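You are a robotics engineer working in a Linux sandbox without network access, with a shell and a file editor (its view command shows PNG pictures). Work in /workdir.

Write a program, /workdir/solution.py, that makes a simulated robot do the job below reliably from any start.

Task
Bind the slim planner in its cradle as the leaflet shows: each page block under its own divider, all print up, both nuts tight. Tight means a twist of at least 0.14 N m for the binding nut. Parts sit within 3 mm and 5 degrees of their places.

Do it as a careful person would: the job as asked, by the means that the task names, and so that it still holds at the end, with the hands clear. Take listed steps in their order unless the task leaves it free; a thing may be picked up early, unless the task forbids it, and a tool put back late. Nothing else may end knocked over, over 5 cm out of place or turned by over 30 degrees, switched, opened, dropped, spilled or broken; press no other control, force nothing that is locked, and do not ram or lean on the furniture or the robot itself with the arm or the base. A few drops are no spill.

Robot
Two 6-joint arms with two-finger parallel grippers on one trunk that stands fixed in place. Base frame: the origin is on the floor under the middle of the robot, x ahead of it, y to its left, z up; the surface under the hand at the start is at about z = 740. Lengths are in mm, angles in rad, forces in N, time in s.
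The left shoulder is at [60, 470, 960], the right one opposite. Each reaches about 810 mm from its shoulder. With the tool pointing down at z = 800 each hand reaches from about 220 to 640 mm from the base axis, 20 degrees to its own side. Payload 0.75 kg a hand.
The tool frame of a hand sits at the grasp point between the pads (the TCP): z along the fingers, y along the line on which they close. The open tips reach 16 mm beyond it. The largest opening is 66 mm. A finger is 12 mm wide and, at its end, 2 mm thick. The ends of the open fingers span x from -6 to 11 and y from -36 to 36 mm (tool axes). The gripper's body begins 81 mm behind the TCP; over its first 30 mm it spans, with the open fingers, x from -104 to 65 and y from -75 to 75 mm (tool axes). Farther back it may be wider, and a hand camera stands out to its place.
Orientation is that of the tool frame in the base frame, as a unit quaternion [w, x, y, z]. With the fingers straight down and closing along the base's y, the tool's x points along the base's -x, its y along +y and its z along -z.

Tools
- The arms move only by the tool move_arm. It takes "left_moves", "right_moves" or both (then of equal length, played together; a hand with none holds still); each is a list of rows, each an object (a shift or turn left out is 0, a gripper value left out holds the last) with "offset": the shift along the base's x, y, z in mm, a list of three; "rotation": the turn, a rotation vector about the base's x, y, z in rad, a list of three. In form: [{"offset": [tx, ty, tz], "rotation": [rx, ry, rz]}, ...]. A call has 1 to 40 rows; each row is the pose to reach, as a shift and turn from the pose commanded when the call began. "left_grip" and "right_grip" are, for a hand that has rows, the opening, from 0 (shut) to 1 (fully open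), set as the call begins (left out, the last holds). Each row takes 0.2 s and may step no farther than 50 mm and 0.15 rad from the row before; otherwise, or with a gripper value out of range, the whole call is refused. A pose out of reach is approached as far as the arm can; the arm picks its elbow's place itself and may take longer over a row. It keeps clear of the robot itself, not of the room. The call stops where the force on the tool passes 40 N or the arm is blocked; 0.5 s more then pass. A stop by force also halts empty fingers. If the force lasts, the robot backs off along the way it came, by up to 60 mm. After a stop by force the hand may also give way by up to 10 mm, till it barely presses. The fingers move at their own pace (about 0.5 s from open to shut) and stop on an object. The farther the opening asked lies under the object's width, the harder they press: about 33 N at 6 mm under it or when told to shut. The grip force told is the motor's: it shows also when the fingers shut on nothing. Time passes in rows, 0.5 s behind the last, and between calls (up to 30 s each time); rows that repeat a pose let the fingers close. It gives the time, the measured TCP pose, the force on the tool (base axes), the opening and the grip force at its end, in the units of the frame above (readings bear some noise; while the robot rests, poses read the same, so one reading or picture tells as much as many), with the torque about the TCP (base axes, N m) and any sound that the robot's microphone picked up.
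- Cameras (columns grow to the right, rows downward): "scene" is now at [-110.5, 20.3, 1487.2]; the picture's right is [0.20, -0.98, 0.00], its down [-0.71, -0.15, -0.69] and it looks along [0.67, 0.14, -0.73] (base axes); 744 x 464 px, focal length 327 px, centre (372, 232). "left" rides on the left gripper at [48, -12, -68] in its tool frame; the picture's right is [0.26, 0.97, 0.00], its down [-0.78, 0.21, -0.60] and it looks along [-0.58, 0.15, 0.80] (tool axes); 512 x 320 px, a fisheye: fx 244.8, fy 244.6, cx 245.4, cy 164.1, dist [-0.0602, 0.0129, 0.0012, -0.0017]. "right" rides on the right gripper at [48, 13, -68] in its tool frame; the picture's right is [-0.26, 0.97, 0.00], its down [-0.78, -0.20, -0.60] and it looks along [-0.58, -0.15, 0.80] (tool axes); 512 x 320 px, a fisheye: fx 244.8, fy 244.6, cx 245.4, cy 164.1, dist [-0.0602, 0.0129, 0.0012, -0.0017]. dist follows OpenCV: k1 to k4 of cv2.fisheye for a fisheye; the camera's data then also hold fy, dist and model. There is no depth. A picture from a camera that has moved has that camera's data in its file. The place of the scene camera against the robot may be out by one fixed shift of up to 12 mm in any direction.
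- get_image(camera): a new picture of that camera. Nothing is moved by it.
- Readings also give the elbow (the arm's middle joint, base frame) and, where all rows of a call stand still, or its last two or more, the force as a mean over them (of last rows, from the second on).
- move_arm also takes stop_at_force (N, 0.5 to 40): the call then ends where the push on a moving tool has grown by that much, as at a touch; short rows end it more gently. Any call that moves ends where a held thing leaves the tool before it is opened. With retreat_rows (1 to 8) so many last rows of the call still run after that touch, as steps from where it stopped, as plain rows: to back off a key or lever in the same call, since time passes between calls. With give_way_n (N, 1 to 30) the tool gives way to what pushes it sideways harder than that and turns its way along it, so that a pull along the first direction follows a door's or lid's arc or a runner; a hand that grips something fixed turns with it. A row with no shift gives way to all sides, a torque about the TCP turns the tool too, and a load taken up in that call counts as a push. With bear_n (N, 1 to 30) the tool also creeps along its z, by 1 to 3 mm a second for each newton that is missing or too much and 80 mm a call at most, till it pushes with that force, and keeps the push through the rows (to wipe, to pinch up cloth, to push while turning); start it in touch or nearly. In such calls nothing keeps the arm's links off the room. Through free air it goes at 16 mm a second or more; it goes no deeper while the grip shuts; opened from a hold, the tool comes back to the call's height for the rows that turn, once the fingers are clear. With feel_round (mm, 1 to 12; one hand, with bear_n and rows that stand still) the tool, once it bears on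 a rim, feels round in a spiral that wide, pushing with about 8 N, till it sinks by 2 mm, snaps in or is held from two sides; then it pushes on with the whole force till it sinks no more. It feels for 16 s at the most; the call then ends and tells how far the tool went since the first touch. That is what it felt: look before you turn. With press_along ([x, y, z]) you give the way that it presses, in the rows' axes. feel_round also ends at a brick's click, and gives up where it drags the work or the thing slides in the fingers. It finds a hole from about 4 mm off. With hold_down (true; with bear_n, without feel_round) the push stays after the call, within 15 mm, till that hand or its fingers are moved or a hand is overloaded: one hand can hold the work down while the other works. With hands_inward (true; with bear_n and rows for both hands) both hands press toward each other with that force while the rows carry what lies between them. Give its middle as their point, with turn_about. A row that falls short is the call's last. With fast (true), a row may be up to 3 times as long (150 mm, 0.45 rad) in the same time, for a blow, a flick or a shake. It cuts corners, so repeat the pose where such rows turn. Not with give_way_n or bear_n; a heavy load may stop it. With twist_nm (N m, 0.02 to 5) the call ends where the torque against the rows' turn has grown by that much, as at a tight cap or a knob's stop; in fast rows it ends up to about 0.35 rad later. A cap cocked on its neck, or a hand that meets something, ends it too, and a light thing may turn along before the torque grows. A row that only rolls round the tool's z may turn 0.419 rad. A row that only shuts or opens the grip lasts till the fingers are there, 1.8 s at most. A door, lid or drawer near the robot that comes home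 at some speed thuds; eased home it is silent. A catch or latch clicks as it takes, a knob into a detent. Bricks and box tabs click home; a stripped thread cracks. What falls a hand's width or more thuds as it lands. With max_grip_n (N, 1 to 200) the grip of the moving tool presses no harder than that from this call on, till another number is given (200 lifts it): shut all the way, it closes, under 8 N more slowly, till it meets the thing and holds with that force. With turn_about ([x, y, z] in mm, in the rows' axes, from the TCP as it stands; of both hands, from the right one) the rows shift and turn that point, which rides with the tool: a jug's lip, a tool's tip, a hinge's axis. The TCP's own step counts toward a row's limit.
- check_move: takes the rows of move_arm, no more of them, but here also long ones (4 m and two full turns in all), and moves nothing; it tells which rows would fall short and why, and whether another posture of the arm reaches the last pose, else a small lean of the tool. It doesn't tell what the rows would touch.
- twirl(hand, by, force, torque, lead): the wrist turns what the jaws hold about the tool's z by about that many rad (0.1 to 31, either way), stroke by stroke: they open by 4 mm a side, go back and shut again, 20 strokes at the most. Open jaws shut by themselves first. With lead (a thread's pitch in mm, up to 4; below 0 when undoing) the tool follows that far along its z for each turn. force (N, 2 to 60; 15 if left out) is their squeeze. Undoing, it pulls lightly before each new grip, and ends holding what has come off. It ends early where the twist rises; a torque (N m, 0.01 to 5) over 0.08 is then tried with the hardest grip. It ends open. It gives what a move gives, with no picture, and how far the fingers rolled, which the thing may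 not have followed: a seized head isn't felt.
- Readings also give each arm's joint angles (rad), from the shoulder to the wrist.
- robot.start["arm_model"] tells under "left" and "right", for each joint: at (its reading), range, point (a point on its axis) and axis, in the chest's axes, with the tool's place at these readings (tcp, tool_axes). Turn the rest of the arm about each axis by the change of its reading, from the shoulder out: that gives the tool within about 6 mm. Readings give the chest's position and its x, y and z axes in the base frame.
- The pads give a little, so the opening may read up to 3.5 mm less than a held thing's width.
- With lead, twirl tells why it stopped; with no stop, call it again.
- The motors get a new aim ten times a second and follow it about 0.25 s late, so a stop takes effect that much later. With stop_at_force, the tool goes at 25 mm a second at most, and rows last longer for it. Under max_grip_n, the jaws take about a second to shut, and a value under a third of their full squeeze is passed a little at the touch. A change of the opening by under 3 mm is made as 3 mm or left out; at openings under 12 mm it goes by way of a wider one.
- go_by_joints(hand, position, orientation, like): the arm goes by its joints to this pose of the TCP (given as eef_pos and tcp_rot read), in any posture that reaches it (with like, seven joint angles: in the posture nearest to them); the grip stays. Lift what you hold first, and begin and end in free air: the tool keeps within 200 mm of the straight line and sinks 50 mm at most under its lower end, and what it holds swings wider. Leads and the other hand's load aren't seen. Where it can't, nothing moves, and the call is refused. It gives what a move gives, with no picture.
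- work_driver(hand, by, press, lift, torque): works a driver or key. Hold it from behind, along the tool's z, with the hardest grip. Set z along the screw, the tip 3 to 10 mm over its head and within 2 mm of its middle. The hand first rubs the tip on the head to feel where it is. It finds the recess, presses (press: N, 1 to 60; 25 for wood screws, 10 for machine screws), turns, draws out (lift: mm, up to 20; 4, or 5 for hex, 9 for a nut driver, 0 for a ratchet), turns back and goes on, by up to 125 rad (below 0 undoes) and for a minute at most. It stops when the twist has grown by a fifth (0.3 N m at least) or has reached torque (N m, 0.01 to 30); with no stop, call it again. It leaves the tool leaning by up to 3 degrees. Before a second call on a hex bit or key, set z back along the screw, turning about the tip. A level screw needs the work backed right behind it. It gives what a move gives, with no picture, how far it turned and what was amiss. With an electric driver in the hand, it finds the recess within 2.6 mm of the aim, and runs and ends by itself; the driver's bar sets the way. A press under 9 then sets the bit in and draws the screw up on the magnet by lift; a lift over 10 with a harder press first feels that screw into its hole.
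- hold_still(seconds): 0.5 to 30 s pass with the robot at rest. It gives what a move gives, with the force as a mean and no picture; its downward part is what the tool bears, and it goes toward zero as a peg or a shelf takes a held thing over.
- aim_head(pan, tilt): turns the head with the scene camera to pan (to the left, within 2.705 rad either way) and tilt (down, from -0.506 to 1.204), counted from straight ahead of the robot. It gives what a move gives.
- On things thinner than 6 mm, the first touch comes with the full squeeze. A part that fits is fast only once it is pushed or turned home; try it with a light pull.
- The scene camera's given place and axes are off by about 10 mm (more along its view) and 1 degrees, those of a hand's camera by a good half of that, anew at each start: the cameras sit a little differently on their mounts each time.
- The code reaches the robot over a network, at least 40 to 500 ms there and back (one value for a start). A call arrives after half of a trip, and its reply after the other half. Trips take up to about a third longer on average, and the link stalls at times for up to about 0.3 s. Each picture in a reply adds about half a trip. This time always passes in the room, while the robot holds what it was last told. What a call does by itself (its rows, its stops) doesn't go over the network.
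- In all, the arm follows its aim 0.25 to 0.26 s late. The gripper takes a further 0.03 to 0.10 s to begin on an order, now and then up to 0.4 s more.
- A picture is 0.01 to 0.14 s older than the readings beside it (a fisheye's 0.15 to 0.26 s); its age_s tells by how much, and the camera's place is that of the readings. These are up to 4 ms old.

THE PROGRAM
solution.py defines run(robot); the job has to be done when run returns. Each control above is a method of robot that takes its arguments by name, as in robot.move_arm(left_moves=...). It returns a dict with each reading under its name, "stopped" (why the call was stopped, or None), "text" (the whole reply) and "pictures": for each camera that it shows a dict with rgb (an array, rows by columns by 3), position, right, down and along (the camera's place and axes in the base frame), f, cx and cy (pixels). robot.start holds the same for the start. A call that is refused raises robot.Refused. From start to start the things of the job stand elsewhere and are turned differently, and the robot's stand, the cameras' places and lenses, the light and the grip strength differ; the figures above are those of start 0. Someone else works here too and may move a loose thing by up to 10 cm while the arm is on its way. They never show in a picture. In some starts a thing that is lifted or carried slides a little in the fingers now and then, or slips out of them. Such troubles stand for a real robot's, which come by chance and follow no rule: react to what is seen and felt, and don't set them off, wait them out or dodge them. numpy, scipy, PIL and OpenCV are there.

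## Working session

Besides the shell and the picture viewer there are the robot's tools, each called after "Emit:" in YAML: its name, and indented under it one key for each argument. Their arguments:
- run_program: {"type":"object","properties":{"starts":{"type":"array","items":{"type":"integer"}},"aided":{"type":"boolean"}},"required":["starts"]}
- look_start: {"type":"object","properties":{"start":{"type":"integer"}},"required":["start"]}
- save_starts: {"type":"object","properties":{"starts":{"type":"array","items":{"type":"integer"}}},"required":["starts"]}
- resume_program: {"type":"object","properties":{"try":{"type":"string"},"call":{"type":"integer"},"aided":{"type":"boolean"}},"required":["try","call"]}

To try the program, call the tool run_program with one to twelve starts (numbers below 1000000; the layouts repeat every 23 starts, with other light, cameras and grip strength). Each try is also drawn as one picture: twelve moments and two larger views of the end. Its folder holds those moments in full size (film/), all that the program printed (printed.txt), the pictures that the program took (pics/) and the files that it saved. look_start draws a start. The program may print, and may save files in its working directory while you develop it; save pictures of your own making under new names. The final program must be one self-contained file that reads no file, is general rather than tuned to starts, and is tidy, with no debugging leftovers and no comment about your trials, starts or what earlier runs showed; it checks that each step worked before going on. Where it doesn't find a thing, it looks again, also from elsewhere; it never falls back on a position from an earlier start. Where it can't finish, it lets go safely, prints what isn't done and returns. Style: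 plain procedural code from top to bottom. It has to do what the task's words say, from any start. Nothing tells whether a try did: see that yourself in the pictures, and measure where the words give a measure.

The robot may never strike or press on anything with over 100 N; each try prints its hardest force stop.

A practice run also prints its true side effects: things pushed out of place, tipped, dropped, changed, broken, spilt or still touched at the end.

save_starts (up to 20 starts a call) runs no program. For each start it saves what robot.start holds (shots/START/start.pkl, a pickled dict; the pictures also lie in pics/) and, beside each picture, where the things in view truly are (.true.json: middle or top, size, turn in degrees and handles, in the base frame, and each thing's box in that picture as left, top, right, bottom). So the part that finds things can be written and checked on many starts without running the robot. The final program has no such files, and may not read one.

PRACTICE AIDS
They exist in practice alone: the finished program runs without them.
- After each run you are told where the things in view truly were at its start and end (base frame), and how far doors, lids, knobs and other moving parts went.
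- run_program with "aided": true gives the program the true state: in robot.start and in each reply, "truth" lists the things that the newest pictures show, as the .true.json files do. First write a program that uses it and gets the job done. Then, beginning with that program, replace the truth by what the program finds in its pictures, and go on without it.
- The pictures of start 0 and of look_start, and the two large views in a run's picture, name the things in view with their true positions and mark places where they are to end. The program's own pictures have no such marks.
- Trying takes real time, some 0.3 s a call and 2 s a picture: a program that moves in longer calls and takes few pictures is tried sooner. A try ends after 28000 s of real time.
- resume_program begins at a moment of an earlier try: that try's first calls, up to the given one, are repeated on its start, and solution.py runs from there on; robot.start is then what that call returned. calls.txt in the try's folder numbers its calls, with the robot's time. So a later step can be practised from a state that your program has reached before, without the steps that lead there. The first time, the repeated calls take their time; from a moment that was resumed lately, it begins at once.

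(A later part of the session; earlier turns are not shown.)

```bash
cd /workdir; cat runs/027_start0/printed.txt | cut -c1-200 | head -120
```

```text
  [540] find_nut [ 669.01 -301.87  758.69    0.      0.    -75.31]
  [552] approach_nut right [ 668.25 -301.49  757.25] tilt 0 pitch 0.58 heading 35 j [0.19 0.91 1.25 0.48 0.48 2.34]
  [558] checked_nut [ 1.34  0.05 14.09] pitch 38.4 open 17.9
  [565] checked_nut [ 1.4   0.11 13.51] pitch 38.4 open 17.9
  [572] checked_nut [ 1.43  0.15 13.42] pitch 38.9 open 17.9
  [576] checked_nut [ 1.5   0.15 13.36] pitch 38.7 open 17.9
   dip True [-2.84 -1.03] [1.27 0.9  4.38]
  [580] checked_nut [ 1.46  0.13 13.57] pitch 37.9 open 17.8
  [590] checked_nut [ 1.49  0.15 13.56] pitch 37.6 open 17.8
  [594] checked_nut [ 1.55  0.15 13.36] pitch 37.7 open 17.8
   dip True [-4.05 -1.17] [0.67 1.46 4.19]
  [598] checked_nut [ 1.57  0.14 13.6 ] pitch 36.3 open 17.8
  [605] checked_nut [ 1.54  0.15 13.51] pitch 37.0 open 17.8
  [609] checked_nut [ 1.68  0.17 13.16] pitch 37.3 open 17.8
   dip True [-5.52 -1.28] [2.55 1.19 4.4 ]
  [613] checked_nut [ 1.68  0.16 13.19] pitch 37.1 open 17.8
  [623] checked_nut [ 1.66  0.16 13.19] pitch 37.3 open 17.8
  [627] checked_nut [ 1.71  0.15 13.22] pitch 35.6 open 17.9
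   dip True [-7.31 -1.52] [1.43 1.82 4.2 ]
  [631] checked_nut [ 1.74  0.14 13.37] pitch 34.5 open 17.9
  [637] checked_nut [ 1.74  0.15 13.35] pitch 34.4 open 17.9
  [641] checked_nut [ 1.8   0.15 13.28] pitch 32.2 open 17.9
   dip True [-9.31 -1.86] [0.5  1.56 3.34]
  [645] checked_nut [ 1.77  0.13 13.44] pitch 31.6 open 17.9
  [652] checked_nut [ 1.81  0.14 13.37] pitch 31.5 open 17.9
  [656] checked_nut [ 1.81  0.15 13.43] pitch 31.2 open 17.9
   dip True [-12.69  -2.4 ] [ 0.09 -1.73  2.14]
   on post [ 0.74 -1.41 -3.94] 0.36 -0.05
  [669] find_nut [ 554.7  -289.52  757.88   -0.     -0.   -142.24]
  [680] approach_nut right [ 554.75 -289.85  757.33] tilt 0 pitch 0.58 heading -42 j [ 0.56  0.8   1.47 -0.77  0.85 -1.34]
  [686] checked_nut [ 1.16  0.12 13.86] pitch 34.8 open 19.0
  [691] checked_nut [ 1.05  0.09 13.59] pitch 36.0 open 19.0
  [702] checked_nut [ 1.07  0.16 13.41] pitch 37.0 open 19.0
  [706] checked_nut [ 1.03  0.07 14.08] pitch 36.3 open 19.0
   dip True [-2.84 -0.84] [0.59 1.31 3.78]
  [710] checked_nut [ 1.34  0.13 13.09] pitch 37.9 open 19.0
  [718] checked_nut [ 1.29  0.14 13.08] pitch 38.7 open 19.0
  [722] checked_nut [ 1.48  0.05 12.98] pitch 40.2 open 18.8
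   dip True [-4.65 -1.01] [1.96 1.72 3.91]
  [726] checked_nut [ 1.55  0.   13.41] pitch 37.0 open 18.8
  [731] checked_nut [ 1.36 -0.01 13.59] pitch 38.5 open 18.8
  [735] checked_nut [ 1.49  0.06 13.21] pitch 37.3 open 18.8
   dip True [-5.27 -1.08] [0.95 0.22 3.45]
  [739] checked_nut [ 1.86  0.1  12.59] pitch 36.1 open 18.7
  [744] checked_nut [ 1.6   0.06 12.95] pitch 37.5 open 18.7
  [748] checked_nut [ 1.81  0.07 12.54] pitch 36.5 open 18.5
   dip True [-5.98 -1.38] [0.63 0.65 3.5 ]
  [752] checked_nut [ 3.2   0.14 11.75] pitch 35.9 open 17.9
  [766] checked_nut [ 2.91  0.07 12.01] pitch 37.9 open 17.9
  [770] checked_nut [ 2.75 -0.02 13.44] pitch 31.9 open 17.9
   dip True [-6.48 -1.73] [1.41 2.78 3.28]
  [774] checked_nut [ 2.85  0.07 12.14] pitch 37.2 open 17.9
  [794] checked_nut [ 2.8   0.02 12.32] pitch 37.7 open 17.9
  [798] checked_nut [ 2.81  0.01 12.18] pitch 38.5 open 17.9
   dip True [-6.85 -1.99] [2.02 0.18 4.19]
Trying again: the nut does not go onto the post.
  [806] let_go 
   on post [ 1.32  0.04 -6.33] 0.4 -0.18
  [819] find_nut [ 557.22 -287.46  758.32    0.      0.    -71.1 ]
  [829] approach_nut right [ 556.81 -287.9   757.39] tilt 0 pitch 0.58 heading -41 j [ 0.56  0.8   1.47 -0.78  0.84 -1.35]
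  [835] checked_nut [ 1.39  0.09 13.98] pitch 34.3 open 17.8
  [840] checked_nut [ 1.24  0.09 14.18] pitch 33.6 open 17.8
  [858] checked_nut [ 1.26  0.1  14.17] pitch 33.9 open 17.8
  [862] checked_nut [ 1.22  0.05 14.25] pitch 34.4 open 17.8
   dip True [-2.61 -1.14] [1.   0.82 3.7 ]
  [866] checked_nut [ 2.07  0.12 13.36] pitch 30.0 open 17.8
  [876] checked_nut [ 1.05 -0.03 14.82] pitch 33.2 open 17.8
  [880] checked_nut [ 1.03 -0.01 15.11] pitch 31.9 open 17.8
   dip True [-4.06 -1.47] [1.62 1.64 3.1 ]
  [884] checked_nut [ 1.19  0.1  14.07] pitch 35.4 open 17.8
  [899] checked_nut [ 1.29  0.1  14.03] pitch 34.9 open 17.8
  [903] checked_nut [ 1.24  0.09 14.14] pitch 35.3 open 17.8
   dip True [-4.9  -1.61] [2.27 1.13 3.69]
  [907] checked_nut [ 1.53  0.1  13.63] pitch 34.9 open 17.8
  [922] checked_nut [ 1.1   0.05 14.56] pitch 35.1 open 17.8
  [926] checked_nut [ 1.01  0.03 15.01] pitch 33.5 open 17.8
   dip True [-5.63 -1.84] [-0.11  0.79  2.89]
  [930] checked_nut [ 1.3   0.08 13.98] pitch 35.1 open 17.8
  [939] checked_nut [ 1.19  0.04 14.24] pitch 35.5 open 17.8
  [943] checked_nut [ 1.19  0.07 13.69] pitch 39.2 open 17.8
   dip True [-5.9 -2. ] [0.32 0.81 3.89]
  [947] checked_nut [ 1.46  0.12 13.14] pitch 38.0 open 17.8
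  [973] settle failed (0.35, 2, 0.02, 0.1) [ 0.29 -0.96 -0.38 -0.23 -1.8   1.48]
  [975] checked_nut [ 1.44  0.13 13.32] pitch 37.5 open 17.8
  [979] checked_nut [ 1.2   0.07 13.99] pitch 38.6 open 17.8
   dip True [-6.3  -2.22] [ 1.5  -1.28  3.71]
Trying again: the nut does not go onto the post.
  [987] let_go 
   on post [ 1.49  0.25 -6.28] 0.36 -0.19
  [1000] find_nut [ 558.04 -285.55  758.52   -0.     -0.   -110.78]
  [1011] approach_nut right [ 557.72 -286.24  757.15] tilt 0 pitch 0.58 heading -41 j [ 0.56  0.8   1.46 -0.77  0.84 -1.36]
  [1017] checked_nut [ 2.8   0.1  13.66] pitch 33.4 open 17.8
  [1022] checked_nut [ 2.82  0.12 13.33] pitch 33.6 open 17.8
  [1029] checked_nut [ 2.55  0.07 14.03] pitch 32.9 open 17.8
  [1033] checked_nut [ 2.87  0.08 14.71] pitch 25.6 open 17.8
   dip True [-2.6  -1.02] [2.82 2.36 3.24]
  [1037] checked_nut [ 2.59  0.06 13.96] pitch 33.0 open 17.8
  [1040] checked_nut [ 2.5   0.02 14.31] pitch 33.0 open 17.8
  [1044] checked_nut [ 2.65  0.06 14.  ] pitch 32.8 open 17.8
   dip True [-3.86 -1.1 ] [1.48 1.11 3.57]
  [1048] checked_nut [ 2.98  0.12 13.23] pitch 32.8 open 17.8
  [1060] checked_nut [ 2.78  0.08 13.44] pitch 34.1 open 17.8
  [1064] checked_nut [ 2.6  -0.02 14.7 ] pitch 30.4 open 17.8
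   dip True [-5.04 -1.44] [2.15 1.46 2.64]
  [1068] checked_nut [ 2.85  0.05 13.38] pitch 33.9 open 17.8
  [1076] checked_nut [ 2.96 -0.02 15.21] pitch 23.2 open 17.8
  [1088] checked_nut [ 2.74 -0.   14.3 ] pitch 31.1 open 17.8
  [1097] checked_nut [ 2.63 -0.03 14.73] pitch 30.6 open 17.8
  [1101] checked_nut [ 3.26  0.01 14.91] pitch 21.0 open 17.8
   dip True [-5.8  -1.69] [0.8  0.11 3.03]
Trying again: the nut has slid in the fingers.
  [1109] let_go 
   on post [ 0.41  0.24 -3.51] 0.36 -0.2
  [1122] find_nut [ 561.25 -282.98  758.72    0.      0.    -62.67]
  [1133] approach_nut right [ 561.44 -281.46  758.13] tilt 0 pitch 0.58 heading 77 j [0.15 0.79 1.48 0.79 0.79 1.37]
  [1139] checked_nut [ 1.35  0.14 13.38] pitch 34.2 open 19.0
  [1146] checked_nut [ 0.93  0.14 12.84] pitch 38.9 open 19.0
  [1151] checked_nut [ 1.11  0.13 12.98] pitch 36.7 open 19.0
  [1155] checked_nut [ 1.14 -0.   13.24] pitch 38.4 open 18.6
   dip True [-2.58 -0.97] [1.36 0.67 3.27]
```

```bash
cd /workdir && ls src dev && wc -l src/*.py && cat src/a_geom.py src/b_arm.py
```

```text
dev:
an1.pkl
an1.py
an2.py
an3.py
an4.py
an5.py
an6.py
an7.py
b.sh
base.py
cal0.pkl
cal1.pkl
cal2.pkl
cal3.pkl
cal6.pkl
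exp.py
geo.py
hooks.py
kin.py
lib.py
mont.py
plot.py
scenefit.py
show.py
t1.py
t10.py
t11.py
t12.py
t13.py
t14.py
t15.py
t16.py
t2.py
t3.py
t4.py
t5.py
t6.py
t7.py
t8.py
t9.py
vis0.py

src:
a_geom.py
b_arm.py
c_sight.py
d_setup.py
e_sheets.py
f_nuts.py
   79 src/a_geom.py
  190 src/b_arm.py
  396 src/c_sight.py
  133 src/d_setup.py
  413 src/e_sheets.py
  265 src/f_nuts.py
 1476 total
import itertools
from types import SimpleNamespace

import cv2
import numpy as np
from scipy.ndimage import gaussian_filter1d, map_coordinates
from scipy.optimize import least_squares
from scipy.spatial.transform import Rotation


class Trouble(Exception):
    """A step did not work out; the text tells which."""


# ---------------------------------------------------------------- poses (4 x 4, mm and rad)

def shift(x=0.0, y=0.0, z=0.0):
    pose = np.eye(4)
    pose[:3, 3] = x, y, z
    return pose


def turn(axis, angle):
    """A turn about the x, y or z axis."""
    i = 'xyz'.index(axis)
    j, k = (i + 1) % 3, (i + 2) % 3
    pose = np.eye(4)
    pose[j, j] = pose[k, k] = np.cos(angle)
    pose[k, j] = np.sin(angle)
    pose[j, k] = -pose[k, j]
    return pose


def twist(six):
    """The pose for a shift and a rotation vector."""
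    pose = shift(*six[:3])
    pose[:3, :3] = Rotation.from_rotvec(six[3:6]).as_matrix()
    return pose


def inverse(pose):
    back = np.eye(4)
    back[:3, :3] = pose[:3, :3].T
    back[:3, 3] = -pose[:3, :3].T @ pose[:3, 3]
    return back


def apply(pose, points):
    return np.asarray(points, float) @ pose[:3, :3].T + pose[:3, 3]


def gap(goal, pose):
    """The shift and the rotation vector that lead from pose to goal."""
    rotation = Rotation.from_matrix(goal[:3, :3] @ pose[:3, :3].T).as_rotvec()
    return np.r_[goal[:3, 3] - pose[:3, 3], rotation]


def heading(pose):
    return np.arctan2(pose[1, 0], pose[0, 0])


def tilt(pose):
    return np.arccos(np.clip(pose[2, 2], -1, 1))


def level(pose):
    """The pose without its tilt."""
    return shift(*pose[:3, 3]) @ turn('z', heading(pose))


def at_height(pose, z):
    return shift(z=z - pose[2, 3]) @ pose


def leaning(pitch, roll=0.0):
    """Fingers down and leaning ahead (+x) by pitch, closing along y, with the camera ahead of them."""
    return turn('x', roll) @ turn('y', -pitch) @ turn('x', np.pi)


# ---------------------------------------------------------------- the arms

UPPER_ARM, FOREARM, HAND = (59.5, 300.0), 300.0, 199.8
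FULL_OPENING = 66.0
JOINT_LOW = np.array([-3.0, -1.7, 0.36, -2.9, 0.12, -2.98])
JOINT_HIGH = np.array([3.0, 1.22, 3.0, 2.9, 2.1, 2.98])
JOINT_SCATTER = np.array([0.8, 2.0, 2.5, 2.0, 2.5, 2.5]) / 1000
JOINT_SETS = [np.flatnonzero(used) for used in itertools.product((0, 1), repeat=6) if any(used)]


def make_arm(robot, name):
    side = 1 if name == 'left' else -1
    shoulder = np.add(robot.start['arm_model'][name]['point'][1], robot.start['chest position'])
    right, along = np.array([0.2562 * side, 0.9666, 0.0]), np.array([-0.577, 0.153 * side, 0.802])
    mount = shift(47.8, -12.3 * side, -67.7)
    mount[:3, :3] = Rotation.from_matrix(np.c_[right, np.cross(along, right), along]).as_matrix()
    arm = SimpleNamespace(robot=robot, name=name, side=side, shoulder=shoulder, mount=mount, zero=np.zeros(6), source=None)
    take_reading(arm, robot.start)
    arm.aim = arm.joints.copy()
    return arm


def forward(arm, joints):
    """The tool's pose at these joint angles, and the pose of each joint's axis (along its z)."""
    waist = shift(*arm.shoulder) @ turn('z', -arm.side * joints[0])
    upper = waist @ turn('y', joints[1])
    fore = upper @ shift(UPPER_ARM[0], 0, UPPER_ARM[1]) @ turn('y', joints[2])
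    wrist = fore @ shift(z=FOREARM) @ turn('z', -arm.side * joints[3])
    hand = wrist @ turn('y', joints[4])
    tool = hand @ turn('z', -arm.side * joints[5]) @ shift(z=HAND)
    axes = [-arm.side * waist[:3, 2], upper[:3, 1], fore[:3, 1], -arm.side * wrist[:3, 2], hand[:3, 1],
            -arm.side * tool[:3, 2]]
    return tool, np.array(axes), np.array([link[:3, 3] for link in (waist, upper, fore, wrist, hand, hand)])


def jacobian(arm, joints, point):
    """How a point that rides with the tool shifts, and the tool turns, with each joint."""
    _, axes, pivots = forward(arm, joints)
    return np.c_[np.cross(axes, point - pivots), axes].T


def joints_for(arm, tool):
    """The joint readings at which the tool truly has this pose, or None if it is out of reach."""
    out = apply(tool, [0, 0, -HAND]) - arm.shoulder
    upper, span = np.hypot(*UPPER_ARM), np.linalg.norm(out)
    if not 100 < span < upper + FOREARM:
        return None
    bearing, slope = np.arctan2(out[1], out[0]), np.arctan2(np.hypot(out[0], out[1]), out[2])
    shoulder = slope - np.arccos((upper ** 2 + span ** 2 - FOREARM ** 2) / (2 * upper * span)) - np.arctan2(*UPPER_ARM)
    fore = slope + np.arccos((FOREARM ** 2 + span ** 2 - upper ** 2) / (2 * FOREARM * span))
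    wrist = (inverse(turn('z', bearing) @ turn('y', fore)) @ tool)[:3, :3]
    swivel, bend, roll = np.arctan2(wrist[1, 2], wrist[0, 2]), np.arccos(wrist[2, 2]), np.arctan2(wrist[2, 1], -wrist[2, 0])
    joints = np.array([-arm.side * bearing, shoulder, fore - shoulder, -arm.side * swivel, bend, -arm.side * roll])
    joints -= arm.zero
    return joints if (joints > JOINT_LOW).all() and (joints < JOINT_HIGH).all() else None


def in_reach(arm, tool, spare=0.12):
    """Whether the arm gets there with so many rad to spare in every joint."""
    joints = joints_for(arm, tool)
    return joints is not None and (joints > JOINT_LOW + spare).all() and (joints < JOINT_HIGH - spare).all()


def take_reading(arm, reply):
    """Keeps the opening, and the joint angles refined by the finer reading of the tool's pose."""
    joints = np.delete(reply[arm.name + '_joint angles'], 2)
    read = shift(*reply[arm.name + '_eef_pos'])
    read[:3, :3] = Rotation.from_quat(np.roll(reply[arm.name + '_tcp_rot'], -1)).as_matrix()
    weight = np.array([0.01, 0.01, 0.01, 1, 1, 1])
    slope = jacobian(arm, joints, read[:3, 3]) * weight[:, None]
    arm.joints = joints + np.linalg.solve(slope.T @ slope + np.eye(6), slope.T @ (gap(read, forward(arm, joints)[0]) * weight))
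    arm.opening = reply[arm.name + '_grip_width']
    arm.reply = reply


def tool_pose(arm):
    return forward(arm, arm.joints + arm.zero)[0]


def friction_lead(arm, joints, way):
    """How far each motor's aim must lie from its joint to move it this way (1, -1; 0 to leave it at rest)."""
    sag = 4.4e-5 * np.linalg.norm((forward(arm, joints)[0][:3, 3] - arm.shoulder)[:2])
    middle = np.array([0.0, -sag - 0.001, -0.008, 0.0, 0.0, 0.0])
    return middle + way * np.array([0.002, sag - 0.002, 0.006, 0.003, 0.004, 0.004])


def send(arm, aims, **options):
    """Plays a list of motor aims (joint angles) as rows, in as many calls as that takes."""
    poses, last = [], arm.aim
    for aim in aims:
        step = gap(forward(arm, aim)[0], forward(arm, last)[0])
        count = int(max(np.linalg.norm(step[:3]) / 42, np.linalg.norm(step[3:]) / 0.13, np.abs(aim - last).max() / 0.3)) + 1
        poses += [last + (aim - last) * (i + 1) / count for i in range(count)]
        last = aim
    for first in range(0, len(poses), 22):
        batch, start = poses[first:first + 22], forward(arm, arm.aim)[0]
        steps = [gap(forward(arm, aim)[0], start) for aim in batch]
        rows = [{'offset': step[:3].tolist(), 'rotation': step[3:].tolist()} for step in steps]
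        reply = arm.robot.move_arm(**{arm.name + '_moves': rows}, **options)
        take_reading(arm, reply)
        arm.aim = batch[-1]
        if reply['stopped'] or 'out of reach' in reply['text']:
            arm.aim = arm.joints.copy()
            raise Trouble(f"the {arm.name} arm did not get through: {reply['stopped'] or 'out of reach'}")


def follow(arm, path, **options):
    """Takes the joints along a path, each led by its friction the way that it is going."""
    aims, last = [], arm.joints
    for joints in path:
        aims.append(joints + friction_lead(arm, joints, np.clip((joints - last) / 0.002, -1, 1)))
        last = joints
    send(arm, aims + aims[-1:], **options)


def travel(arm, goal, step=35.0, **options):
    """Moves the tool to a pose with the wrist in a straight line, turning it the way round that its joints allow."""
    end = None if goal is None else joints_for(arm, goal)
    if end is None:
        raise Trouble(f'a place is out of the {arm.name} arm\'s reach')
    start = tool_pose(arm)
    wrists = apply(start, [0, 0, -HAND]), apply(goal, [0, 0, -HAND])
    leans = [turn('z', -heading(pose)) @ shift(*-pose[:3, 3]) @ pose for pose in (start, goal)]
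    lean = gap(leans[1], leans[0])
    short = (heading(goal) - heading(start) + np.pi) % (2 * np.pi) - np.pi
    for swing in (short, short - 2 * np.pi * np.sign(short)):
        count = int(max(np.linalg.norm(wrists[1] - wrists[0]) / step, np.hypot(swing, np.linalg.norm(lean)) / 0.11)) + 1
        path = [joints_for(arm, shift(*wrists[0] + share * (wrists[1] - wrists[0])) @ turn('z', heading(start) + share * swing)
                           @ twist(share * lean) @ leans[0] @ shift(z=HAND)) for share in np.arange(1, count + 1) / count]
        path = [joints for joints in path if joints is not None]
        if np.abs(np.diff([arm.joints] + path, axis=0)).max() < 1.0:
            return follow(arm, path, **options)
    follow(arm, np.linspace(arm.joints, end, int(np.abs(end - arm.joints).max() / 0.08) + 2)[1:], **options)


def nudge(arm, error, point, weight):
    """One small correction, made with those joints that are likely to leave the least weighted error."""
    slope, wanted, best = weight @ jacobian(arm, arm.joints + arm.zero, point), weight @ error, None
    for used in JOINT_SETS:
        part = slope[:, used]
        step = np.linalg.solve(part.T @ part + np.eye(len(used)) * 100, part.T @ wanted)
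        left = np.sum((wanted - part @ step) ** 2) + np.sum((part * JOINT_SCATTER[used]) ** 2) + 100 * step @ step
        if best is None or left < best[0]:
            best = left, used, step
    step = np.zeros(6)
    step[best[1]] = best[2]
    move_joints(arm, step)


def move_joints(arm, step, **options):
    """Moves some joints a little while the others stay at rest."""
    way = np.sign(step)
    lead, present = friction_lead(arm, arm.joints, way), arm.aim - arm.joints
    lead += way * np.clip(way * (present - lead), 0, 0.012)
    send(arm, [arm.joints + step + lead] * 2, **options)


def settle(arm, goal, tolerance, held=np.eye(4), tries=10, on_arc=False):
    """Corrects until what is held at this place in the tool lies within tolerance (across, height, tilt, heading) of goal.

    With on_arc, it may stand higher or lower along the arc on which the shoulder alone moves it."""
    weight = np.diag(1 / np.array(tolerance)[[0, 0, 1, 2, 2, 3]])
    if on_arc:
        arc = jacobian(arm, arm.joints + arm.zero, goal[:3, 3])[:3, 1]
        weight[:2, 2] = -arc[:2] / arc[2] / tolerance[0]
    for attempt in range(tries + 1):
        now = tool_pose(arm) @ held
        error = gap(goal, now)
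        if np.hypot(*(weight @ error)[:2]) < 1 and np.abs(weight @ error).max() < 1:
            return True
        if attempt < tries:
            nudge(arm, error, now[:3, 3], weight)
    return False


def set_grip(arm, opening, force=200, wait=3):
    """Opens or shuts the fingers to so many mm while the arm rests."""
    rest = arm.joints + friction_lead(arm, arm.joints, 0)
    send(arm, [rest] * wait, max_grip_n=force, **{arm.name + '_grip': min(opening / FULL_OPENING, 1.0)})


def jump(arm, goal):
    """Goes to a pose in free air by its joints, which also makes the motors' aim known exactly."""
    arm.aim = joints_for(arm, goal)
    pose = forward(arm, arm.aim)[0]
    orientation = np.roll(Rotation.from_matrix(pose[:3, :3]).as_quat(), 1)
    take_reading(arm, arm.robot.go_by_joints(hand=arm.name, position=pose[:3, 3].tolist(),
                                             orientation=orientation.tolist(), like=np.insert(arm.aim, 2, 0).tolist()))
```

```bash
cd /workdir && cat src/f_nuts.py && cat dev/hooks.py dev/exp.py dev/b.sh
```

```text
# ---------------------------------------------------------------- putting the nuts on

NUT_OPENING, NUT_GRIP_N, CARRY_PITCH = 31, 22, 0.58
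LEAD_IN = 5.0


def tip_of(work, arm, post):
    return shift(*apply(arm.planner, post + [0, 0, POST_HEIGHT]))


def loose_spots(work, view, middle, reach):
    """Places near middle at which a view shows what may be a loose nut: on the board or the table, or on the planner."""
    def beside(places):
        return near_board(work, places) & ~covers(work.back, places, 8)

    def on_top(places):
        posts = apply(work.back.pose, work.back.holes)
        return covers(work.back, places) & np.all([np.linalg.norm((places - post)[..., :2], axis=-1) > 9 for post in posts], axis=0)

    return [spot for floor, allowed in ((work.board.pose, beside), (stack_top(work), on_top))
            for spot in brass_spots(view, np.r_[middle[:2], floor[2, 3] + NUT_HEIGHT / 2], reach, allowed)[:4]]


def nut_near(work, view, middle, reach):
    """The pose of a loose nut within reach of middle, with its z pointing up and its x downhill; or None."""
    for spot in loose_spots(work, view, middle, reach):
        for floor in dict.fromkeys(floor_at(work, spot + [x, y, 0]) for x, y in ((0, 0), (8, -8), (-8, 8), (8, 8))):
            pose = see_nut(view, spot, floor)
            if pose is not None:
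                axis = pose[:3, 2] * np.sign(pose[2, 2])
                lean = np.arccos(min(axis[2], 1))
                return shift(*pose[:3, 3]) @ turn('z', np.arctan2(axis[1], axis[0])) @ turn('y', lean * (lean > 0.15))
    return None


def find_nut(work):
    """Looks for a loose nut from the head and then closely; failing that, all over the board with the hands' cameras."""
    middle = work.board.pose[:3, 3]
    spots = (spot for view in head_views(work) for spot in loose_spots(work, view, middle, 500))
    for spot in itertools.chain(spots, (middle + [x, y, 0] for y in (-360, -240, -120, 120, 240, 360) for x in (-80, 100))):
        for view in close_views(work, shift(*spot)):
            nut = nut_near(work, view, spot, 90)
            if nut is not None:
                return nut
    raise Trouble('a nut is not to be found')


def nut_grips(work, nut):
    """Ways to take a nut across its knurl with a level closing line, the best first, as (pitch, the tool's pose in the nut's axes).

    With a pitch of CARRY_PITCH against its axis it can go straight to a post; with the others it is first laid flat."""
    depth = 13.5 - 0.6 * (NUT_RADIUS * np.sin(tilt(nut)) + NUT_HEIGHT / 2 * (np.cos(tilt(nut)) - 1))
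    faces = (np.eye(4), turn('y', np.pi)) if tilt(nut) > 1.2 else (np.eye(4),)
    for pitch, face, angle in itertools.product((CARRY_PITCH, 0.3, 0, -0.3, -0.6, -1.0, 1.0), faces, np.arange(36) * np.pi / 18):
        grip = face @ turn('z', angle) @ leaning(pitch)
        tool = nut @ grip
        if abs(tool[2, 1]) < 0.12 and abs(tool[2, 0]) < 0.6 and tool[2, 2] < 0:
            yield pitch, grip @ shift(2.9 * tool[2, 0] - 3.7, 0, -depth)


def plan_nut(work, nut):
    """The arm, pitch and grip to take a nut with: of those with the best pitch, the one that leaves most room."""
    things = [thing for thing in obstacles(work) if np.linalg.norm((thing.pose - nut)[:2, 3]) > 12 or thing.length > 24]
    things.append(box(work.board.pose @ shift(z=-3), work.board.length + 4, work.board.width + 4))
    things = [thing for thing in things if not (covers(thing, nut[:3, 3], -3) and thing.pose[2, 3] < nut[2, 3] + 2)]
    for pitch, grips in itertools.groupby(nut_grips(work, nut), key=lambda way: way[0]):
        ways = [(arm, grip) for _, grip in grips for arm in work.arms if in_reach(arm, nut @ grip, 0.08)
                and in_reach(arm, shift(z=30) @ nut @ grip, 0.08) and is_clear(nut @ grip, NUT_OPENING, things)]
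        if ways:
            arm, grip = max(ways, key=lambda way: room_for(way[0], nut @ way[1], things))
            return arm, pitch, grip
    raise Trouble('no grip reaches a nut')


def room_for(arm, tool, things):
    """A mark for how much a pose can be missed by, with the fingers still clear and the joints within their range."""
    misses_clear = [is_clear(shift(*size * spoke) @ tool, NUT_OPENING, things) for size in (3, 6) for spoke in SPOKES[::7]]
    joints = joints_for(arm, tool)
    return sum(misses_clear) + 4 * min(np.min(joints - JOINT_LOW), np.min(JOINT_HIGH - joints), 0.4) - 0.3 * abs(joints[3])


def approach_nut(work):
    """Brings an open hand just over a loose nut, wherever that lies now. Gives the arm, the nut's pose, the pitch and the grip."""
    nut = None
    for _ in range(8):
        nut = find_nut(work) if nut is None else nut
        arm, pitch, grip = plan_nut(work, nut)
        tool = nut @ grip
        open_hand(arm, NUT_OPENING + 16)
        hover(work, arm, shift(z=32) @ tool)
        for height in (14, None):
            view, before = look(arm), nut
            note_nuts(work, view)
            nut = nut_near(work, view, nut[:3, 3], 20)
            if nut is None or np.linalg.norm(nut[:3, 3] - before[:3, 3]) > 8 or abs(nut[:3, 2] @ before[:3, 2]) < 0.98:
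                break
            tool = shift(*nut[:3, 3] - before[:3, 3]) @ tool
            if height is None:
                return arm, nut, pitch, tool
            open_hand(arm, NUT_OPENING)
            travel(arm, shift(z=height) @ tool)
            settle(arm, shift(z=height) @ tool, (1.2, 3, 0.02, 0.05))
    raise Trouble('a nut does not stay in place')


def checked_nut(arm, held, view):
    """The pose of the held nut in the tool's axes."""
    slips = [np.eye(4)] + [shift(x, 0, z) @ turn('y', pitch) for x in (0, -3, 3) for z in (0, -3) for pitch in (0, -0.3, 0.3)]
    fits = [fit_nut(view, tool_pose(arm) @ held @ slip, [2, 0.5, 2, 0.02, 0.1, 0.001]) for slip in slips]
    fit = max(fits, key=lambda fit: fit.share + 0.05 * (fit is fits[0]))
    if not 15 < arm.opening < 22 or fit.share < 0.5:
        raise Trouble('the nut slipped out')
    return inverse(tool_pose(arm)) @ fit.pose


def take_nut(arm, nut, pitch, tool):
    """Grips the nut under the hand and lifts it. Gives its pose in the tool's axes, with its x toward the camera's side."""
    travel(arm, tool)
    settle(arm, tool, (1.0, 0.8, 0.015, 0.05))
    close_hand(arm, NUT_GRIP_N)
    held = shift(*apply(inverse(tool_pose(arm)), nut[:3, 3]) * [1, 0, 1]) @ inverse(leaning(pitch))
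    rise(arm, tool_pose(arm)[2, 3] + 25)
    return checked_nut(arm, held, look(arm))


def lay_flat(work, arm, held, pitch):
    """Lays the held nut down flat on a free patch of the board that the arm reaches well."""
    things = obstacles(work) + work.nuts
    places = [work.board.pose[:3, 3] + [x, arm.side * y, 0] for x in (40, 20, 60, 0) for y in (250, 170, 300, 210)]
    for place, angle in itertools.product(places, (0.5, -0.5, 0.9, -0.9)):
        tool = turn('z', bearing(arm, shift(*place)) + angle + np.pi * (pitch < 0)) @ leaning(np.clip(pitch, -0.6, 0.6))
        rest_tilt = tilt(tool @ held)
        height = NUT_RADIUS * np.sin(rest_tilt) + NUT_HEIGHT / 2 * np.cos(rest_tilt) + 1
        tool = shift(*place + [0, 0, height] - (tool @ held)[:3, 3]) @ tool
        if in_reach(arm, tool) and is_clear(tool, NUT_OPENING, things) and not any(covers(thing, place, 24) for thing in things):
            hover(work, arm, shift(z=20) @ tool)
            travel(arm, tool, step=6)
            settle(arm, tool, (3, 1.2, 0.03, 0.1))
            open_hand(arm, NUT_OPENING)
            return rise(arm)
    raise Trouble('there is no room to lay a nut down')


def start_on_post(work, arm, held, post):
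    """Lines the held nut up over a post, dips it until the tip is in its bore, and lets go."""
    tip = tip_of(work, arm, post)
    for x, y in ((0, 0), (0, 0), (0.9, 0), (-0.9, 0), (0, 0.9), (0, -0.9)):
        turns = [turn('z', bearing(arm, tip) + arm.side * angle) for angle in (0.45, 0.38, -0.45)]
        turned = next((turned for turned in turns if in_reach(arm, tip @ shift(z=25) @ turned @ inverse(held), 0.06)), None)
        if turned is None:
            raise Trouble('the nut has slid in the fingers')
        hover(work, arm, tip @ turned @ shift(-17, 0, 16) @ inverse(held))
        view = look(arm)
        held, seen = checked_nut(arm, held, view), see_tip(view, tip)
        tip = tip if seen is None else seen
        touch = tip @ turned @ shift(x, y, NUT_HEIGHT / 2)
        above = up_the_arc(arm, touch, 5)
        for _ in range(3):
            travel(arm, above @ inverse(held))
            settle(arm, above, (0.35, 2, 0.02, 0.1), held, 25, on_arc=True)
            before, held = held, checked_nut(arm, held, look(arm))
            if np.linalg.norm((tool_pose(arm) @ (held - before))[:2, 3]) < 0.5:
                break
        for _ in range(2):
            lower_by_shoulder(arm, (tool_pose(arm) @ held)[2, 3] - touch[2, 3] + LEAD_IN + 2)
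        held = checked_nut(arm, held, look(arm))
        off = (tool_pose(arm) @ held)[:3, 3] - tip[:3, 3]
        if DEBUG: print('   dip', seen is not None, (tip - tip_of(work, arm, post))[:2, 3], off)
        if off[2] < NUT_HEIGHT / 2 - LEAD_IN / 2 and np.hypot(*off[:2]) < 2.5:
            return open_hand(arm, NUT_OPENING)
        rise(arm, tool_pose(arm)[2, 3] + 15)
    raise Trouble('the nut does not go onto the post')


def nut_on_post(view, tip):
    """The middle of the nut that a view shows on a post, or None."""
    guesses = [tip @ shift(x, y, z) for z in (1, -4) for x, y in ((0, 0), (2, 0), (-2, 0), (0, 2), (0, -2))]
    fit = max((fit_nut(view, guess, [1.5, 1.5, 2, 0.002, 0.002, 0.001]) for guess in guesses), key=lambda fit: fit.share)
    off = fit.pose[:3, 3] - tip[:3, 3]
    if DEBUG: print('   on post', off, round(fit.share, 2), round(nut_likeness(view, fit.pose), 2))
    return shift(*fit.pose[:3, 3]) if fit.share > 0.55 and nut_likeness(view, fit.pose) > 0.4 and np.hypot(*off[:2]) < 4.5 else None


def put_nut_on(work, post):
    """Fetches a loose nut and sets it on a post."""
    for _ in range(8):
        arm, nut, pitch, tool = approach_nut(work)
        try:
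            held = take_nut(arm, nut, pitch, tool)
            if pitch == CARRY_PITCH:
                start_on_post(work, arm, held, post)
            else:
                lay_flat(work, arm, held, pitch)
        except Trouble as trouble:
            print(f'Trying again: {trouble}.')
            let_go(work, arm)
        tip = tip_of(work, arm, post)
        if pitch == CARRY_PITCH:
            hover(work, arm, tip @ turn('z', bearing(arm, tip) + 0.45 * arm.side) @ shift(z=35) @ leaning(CARRY_PITCH))
            if nut_on_post(look(arm), tip) is not None:
                return
    raise Trouble('a nut could not be put on its post')


# ---------------------------------------------------------------- tightening the nuts
# No hand reaches the far post with its fingers upright. So the fingers lean, and swing round the post with the nut between them.

TURN_PITCH, TURN_POINT = 0.52, (4.5, 0.0, 15.0)
TIGHT_NM = 0.17


def turning_pose(arm, nut, angle):
    return nut @ turn('z', bearing(arm, nut) + np.pi + angle) @ leaning(-TURN_PITCH) @ shift(*np.negative(TURN_POINT))


def widest_swing(arm, nut):
    """How far the hand can swing round a nut to either side."""
    return max((swing for swing in np.arange(0, 1.26, 0.05)
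                if all(in_reach(arm, turning_pose(arm, nut @ shift(z=z), side * swing), 0.17) for side in (-1, 1) for z in (-6, 20))), default=0)


def swing_round(arm, nut, start, end):
    angles = np.linspace(start, end, int(abs(end - start) / 0.11) + 2)[1:]
    follow(arm, [joints_for(arm, turning_pose(arm, nut, angle)) for angle in angles])


def stroke(arm, nut, swing, force, stops):
    """Turns the nut clockwise by one swing of the hand. Gives the twist (N m) about the post at so many stops on the way."""
    settle(arm, turning_pose(arm, nut, swing), (1.0, 1.0, 0.02, 0.1), tries=6)
    set_grip(arm, 0, force, wait=5)
    if not 15 < arm.opening < 22:
        raise Trouble('the fingers missed the nut')
    twists, angles = [], np.linspace(swing, -swing, stops + 1)
    for start, end in zip(angles, angles[1:]):
        swing_round(arm, nut, start, end)
        twists.append(-np.dot(arm.reply[arm.name + '_wrist_torque'], tool_pose(arm)[:3, 2]) / np.cos(TURN_PITCH))
    open_hand(arm, NUT_OPENING)
    swing_round(arm, nut, -swing, swing)
    return twists


def screw_down(work, arm, post):
    """Runs the nut on a post down and tightens it until it slips in the fingers. Tells whether it is seated and tight."""
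    tip = tip_of(work, arm, post)
    swing, twists, heights, force = widest_swing(arm, tip), [], [], NUT_GRIP_N
    open_hand(arm, NUT_OPENING)
    hover(work, arm, shift(z=18) @ turning_pose(arm, tip, swing))
    for count in range(int(45 / swing)):
        if count % 3 == 0:
            nut = nut_on_post(look(arm), tip)
            if nut is None:
                raise Trouble('the nut is not on its post')
            heights.append(nut[2, 3])
            if count == 0:
                travel(arm, turning_pose(arm, nut, swing), step=6)
        seated = len(heights) > 2 and heights[-2] - heights[-1] < 0.25 * swing or max(twists, default=0) > 0.1
        twists += stroke(arm, nut, swing, force, int(swing / 0.11) if seated else 2)
        if DEBUG: print('   stroke', count, np.round(twists[-(int(swing / 0.11) if seated else 2):], 2))
        if np.sum(np.greater(twists, TIGHT_NM)) >= 4:
            nut = nut_on_post(look(arm), tip)
            rise(arm)
            return nut is not None and nut[2, 3] - NUT_HEIGHT / 2 - stack_top(work)[2, 3] < 2.5
    return False


# ===== development hooks (not part of the final program)
import pickle, time, traceback, os, copy
from PIL import Image
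np.set_printoptions(precision=2, suppress=True, linewidth=200)
LOG=[]; TAG=['']; CALLS=[0]
def dump(): pickle.dump(LOG,open('log.pkl','wb'))
def truths(reply): return reply.get('truth') or []
_look=look
def look(arm):
    v=_look(arm)
    LOG.append(dict(kind='view',tag=TAG[0],call=CALLS[0],arm=arm.name,pic=v.lens,joints=v.joints,opening=v.opening,zero=arm.zero.copy(),mount=arm.mount.copy()))
    return v
class Spy:
    def __init__(s,robot): s.r=robot; s.start=robot.start; s.Refused=robot.Refused; s.truth=None
    def __getattr__(s,n):
        f=getattr(s.r,n)
        def g(*a,**k):
            CALLS[0]+=1; r=f(*a,**k)
            if r.get('truth'): s.truth=r['truth']
            if n=='get_image' and k.get('camera')=='scene': LOG.append(dict(kind='scene',tag=TAG[0],call=CALLS[0],pic=r['pictures']['scene']))
            t=r.get('text','')
            for line in t.split('\n'):
                if any(w in line.lower() for w in('sound','heard','thud','click','crack')): print('   SOUND',CALLS[0],line[:200])
            return r
        return g
def save_state(w,name):
    keep=[(a,a.robot) for a in w.arms]; r=w.robot; w.robot=None
    for a in w.arms: a.robot=None; a.reply={k:v for k,v in a.reply.items() if k not in('pictures',)}
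    pickle.dump((w,CALLS[0]),open(f'state_{name}.pkl','wb')); print('STATE',name,CALLS[0],end=' ')
    w.robot=r
    for a,x in keep: a.robot=x
def load_state(robot,path):
    w,CALLS[0]=pickle.load(open(path,'rb')); w.robot=robot
    for a in w.arms: a.robot=robot
    return w
def six(p):
    g=gap(p,np.eye(4)); return np.r_[g[:3],np.degrees(g[3:])]
def true_of(robot,kind,near):
    c=[t for t in (robot.truth or []) if kind in t['name']]
    return min(c,key=lambda t:np.linalg.norm(np.array(t['centre'][:2])-near[:2])) if c else None
def run(robot):
    robot=Spy(robot)
    try: main(robot)
    except Exception: traceback.print_exc(file=__import__('sys').stdout)
    dump()
def traced(name,fmt=None):
    f=globals()[name]
    def g(*a,**k):
        old=TAG[0]; TAG[0]=name
        try: r=f(*a,**k)
        finally: TAG[0]=old
        if fmt:
            try: print(f'  [{CALLS[0]}] {name}',fmt(r,*a,**k))
            except Exception as e: print('fmt',name,repr(e))
        return r
    globals()[name]=g
traced('approach',lambda r,w,s:f'{s.name} {r[0].name} at {six(s.pose)} tip {apply(r[1],FINGER_TIP)} rest {None if r[2] is None else six(r[2])[[0,1,5]]}')
traced('see_held',lambda r,a,s,h:'LOST open %.1f'%a.opening if r is None else f'{six(inverse(h)@r)} open {a.opening}')
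traced('start_on_posts',lambda r,a,s,h,t:f'{r[1]} {six(inverse(t)@tool_pose(a)@r[0]@shift(0,s.holes[0,1],-s.thickness))}')
traced('see_planner',lambda r,w,a:f'{six(inverse(w.back.pose)@a.planner)}')
traced('relocate',lambda r,w,s:f'{six(s.pose)}')
traced('lies_on_stack'); traced('lay_down',lambda r,*a:'')
_settle=settle
def settle(arm,goal,tol,held=np.eye(4),tries=10,**k):
    c=CALLS[0]; r=_settle(arm,goal,tol,held,tries,**k)
    if not r: print(f'  [{CALLS[0]}] settle failed',tol,six(inverse(goal)@tool_pose(arm)@held))
    return r
def resume(robot,path):
    w=load_state(robot,path)
    for a in w.arms: take_reading(a,robot.start)
    return w
def crop_log(tag): TAG[0]=tag
def tr(robot,*names,near=None):
    print('   TRUE',' | '.join(f"{t['name'][-9:]} {t['centre']} yaw {t['yaw']} tilt {t['tilt']} z {t['foot_top_z']}"+''.join(f' {k}={v}' for k,v in t.items() if k not in('name','centre','size','yaw','tilt','foot_top_z')) for t in robot.truth or [] if any(n in t['name'] for n in names) and (near is None or np.hypot(t['centre'][0]-near[0],t['centre'][1]-near[1])<45)))
def see_tip(v,post):
    x,y=np.meshgrid(*[np.arange(-5,5.01,.1)]*2,indexing='ij')
    im=sample(v.rgb[...,0],project(v,apply(inverse(v.camera)@post,np.stack([x,y,0*x],-1))))
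    m=im>0.5*(im.max()+120)
    return post@shift(x[m].mean(),y[m].mean())
traced('find_nut',lambda r,w:f'{six(r)}')
traced('approach_nut',lambda r,w:f'{r[0].name} {r[1][:3,3]} tilt {np.degrees(tilt(r[1])):.0f} pitch {r[2]} heading {np.degrees(heading(r[3])):.0f} j {joints_for(r[0],r[3])}')
traced('checked_nut',lambda r,a,h,v:f'{r[:3,3]} pitch {np.degrees(np.arctan2(r[0,2],-r[2,2])):.1f} open {a.opening}')
for n in ('start_on_post','screw_down','take_nut','lay_flat','put_nut_on'): traced(n)
traced('press_down',lambda r,*a:''); traced('let_go',lambda r,*a:'')
def main(robot):
    global DEBUG; DEBUG=lambda *a:0
    w=resume(robot,'/workdir/runs/016_start0/state_a.pkl'); L,R=w.arms; CALLS[0]=531
    for a in w.arms: a.source=None; jump(a,resting_pose(a))
    for post in w.back.holes[::-1]:
        put_nut_on(w,post); tr(robot,'nut')
    save_state(w,'on')
    for post in w.back.holes[::-1]:
        print(screw_down(w,L,post)); tr(robot,'nut','back')
    for a in w.arms: park(a)
cd /workdir; cat src/*.py dev/hooks.py ${1:-dev/exp.py} > solution.py; python3 -m py_compile solution.py
```

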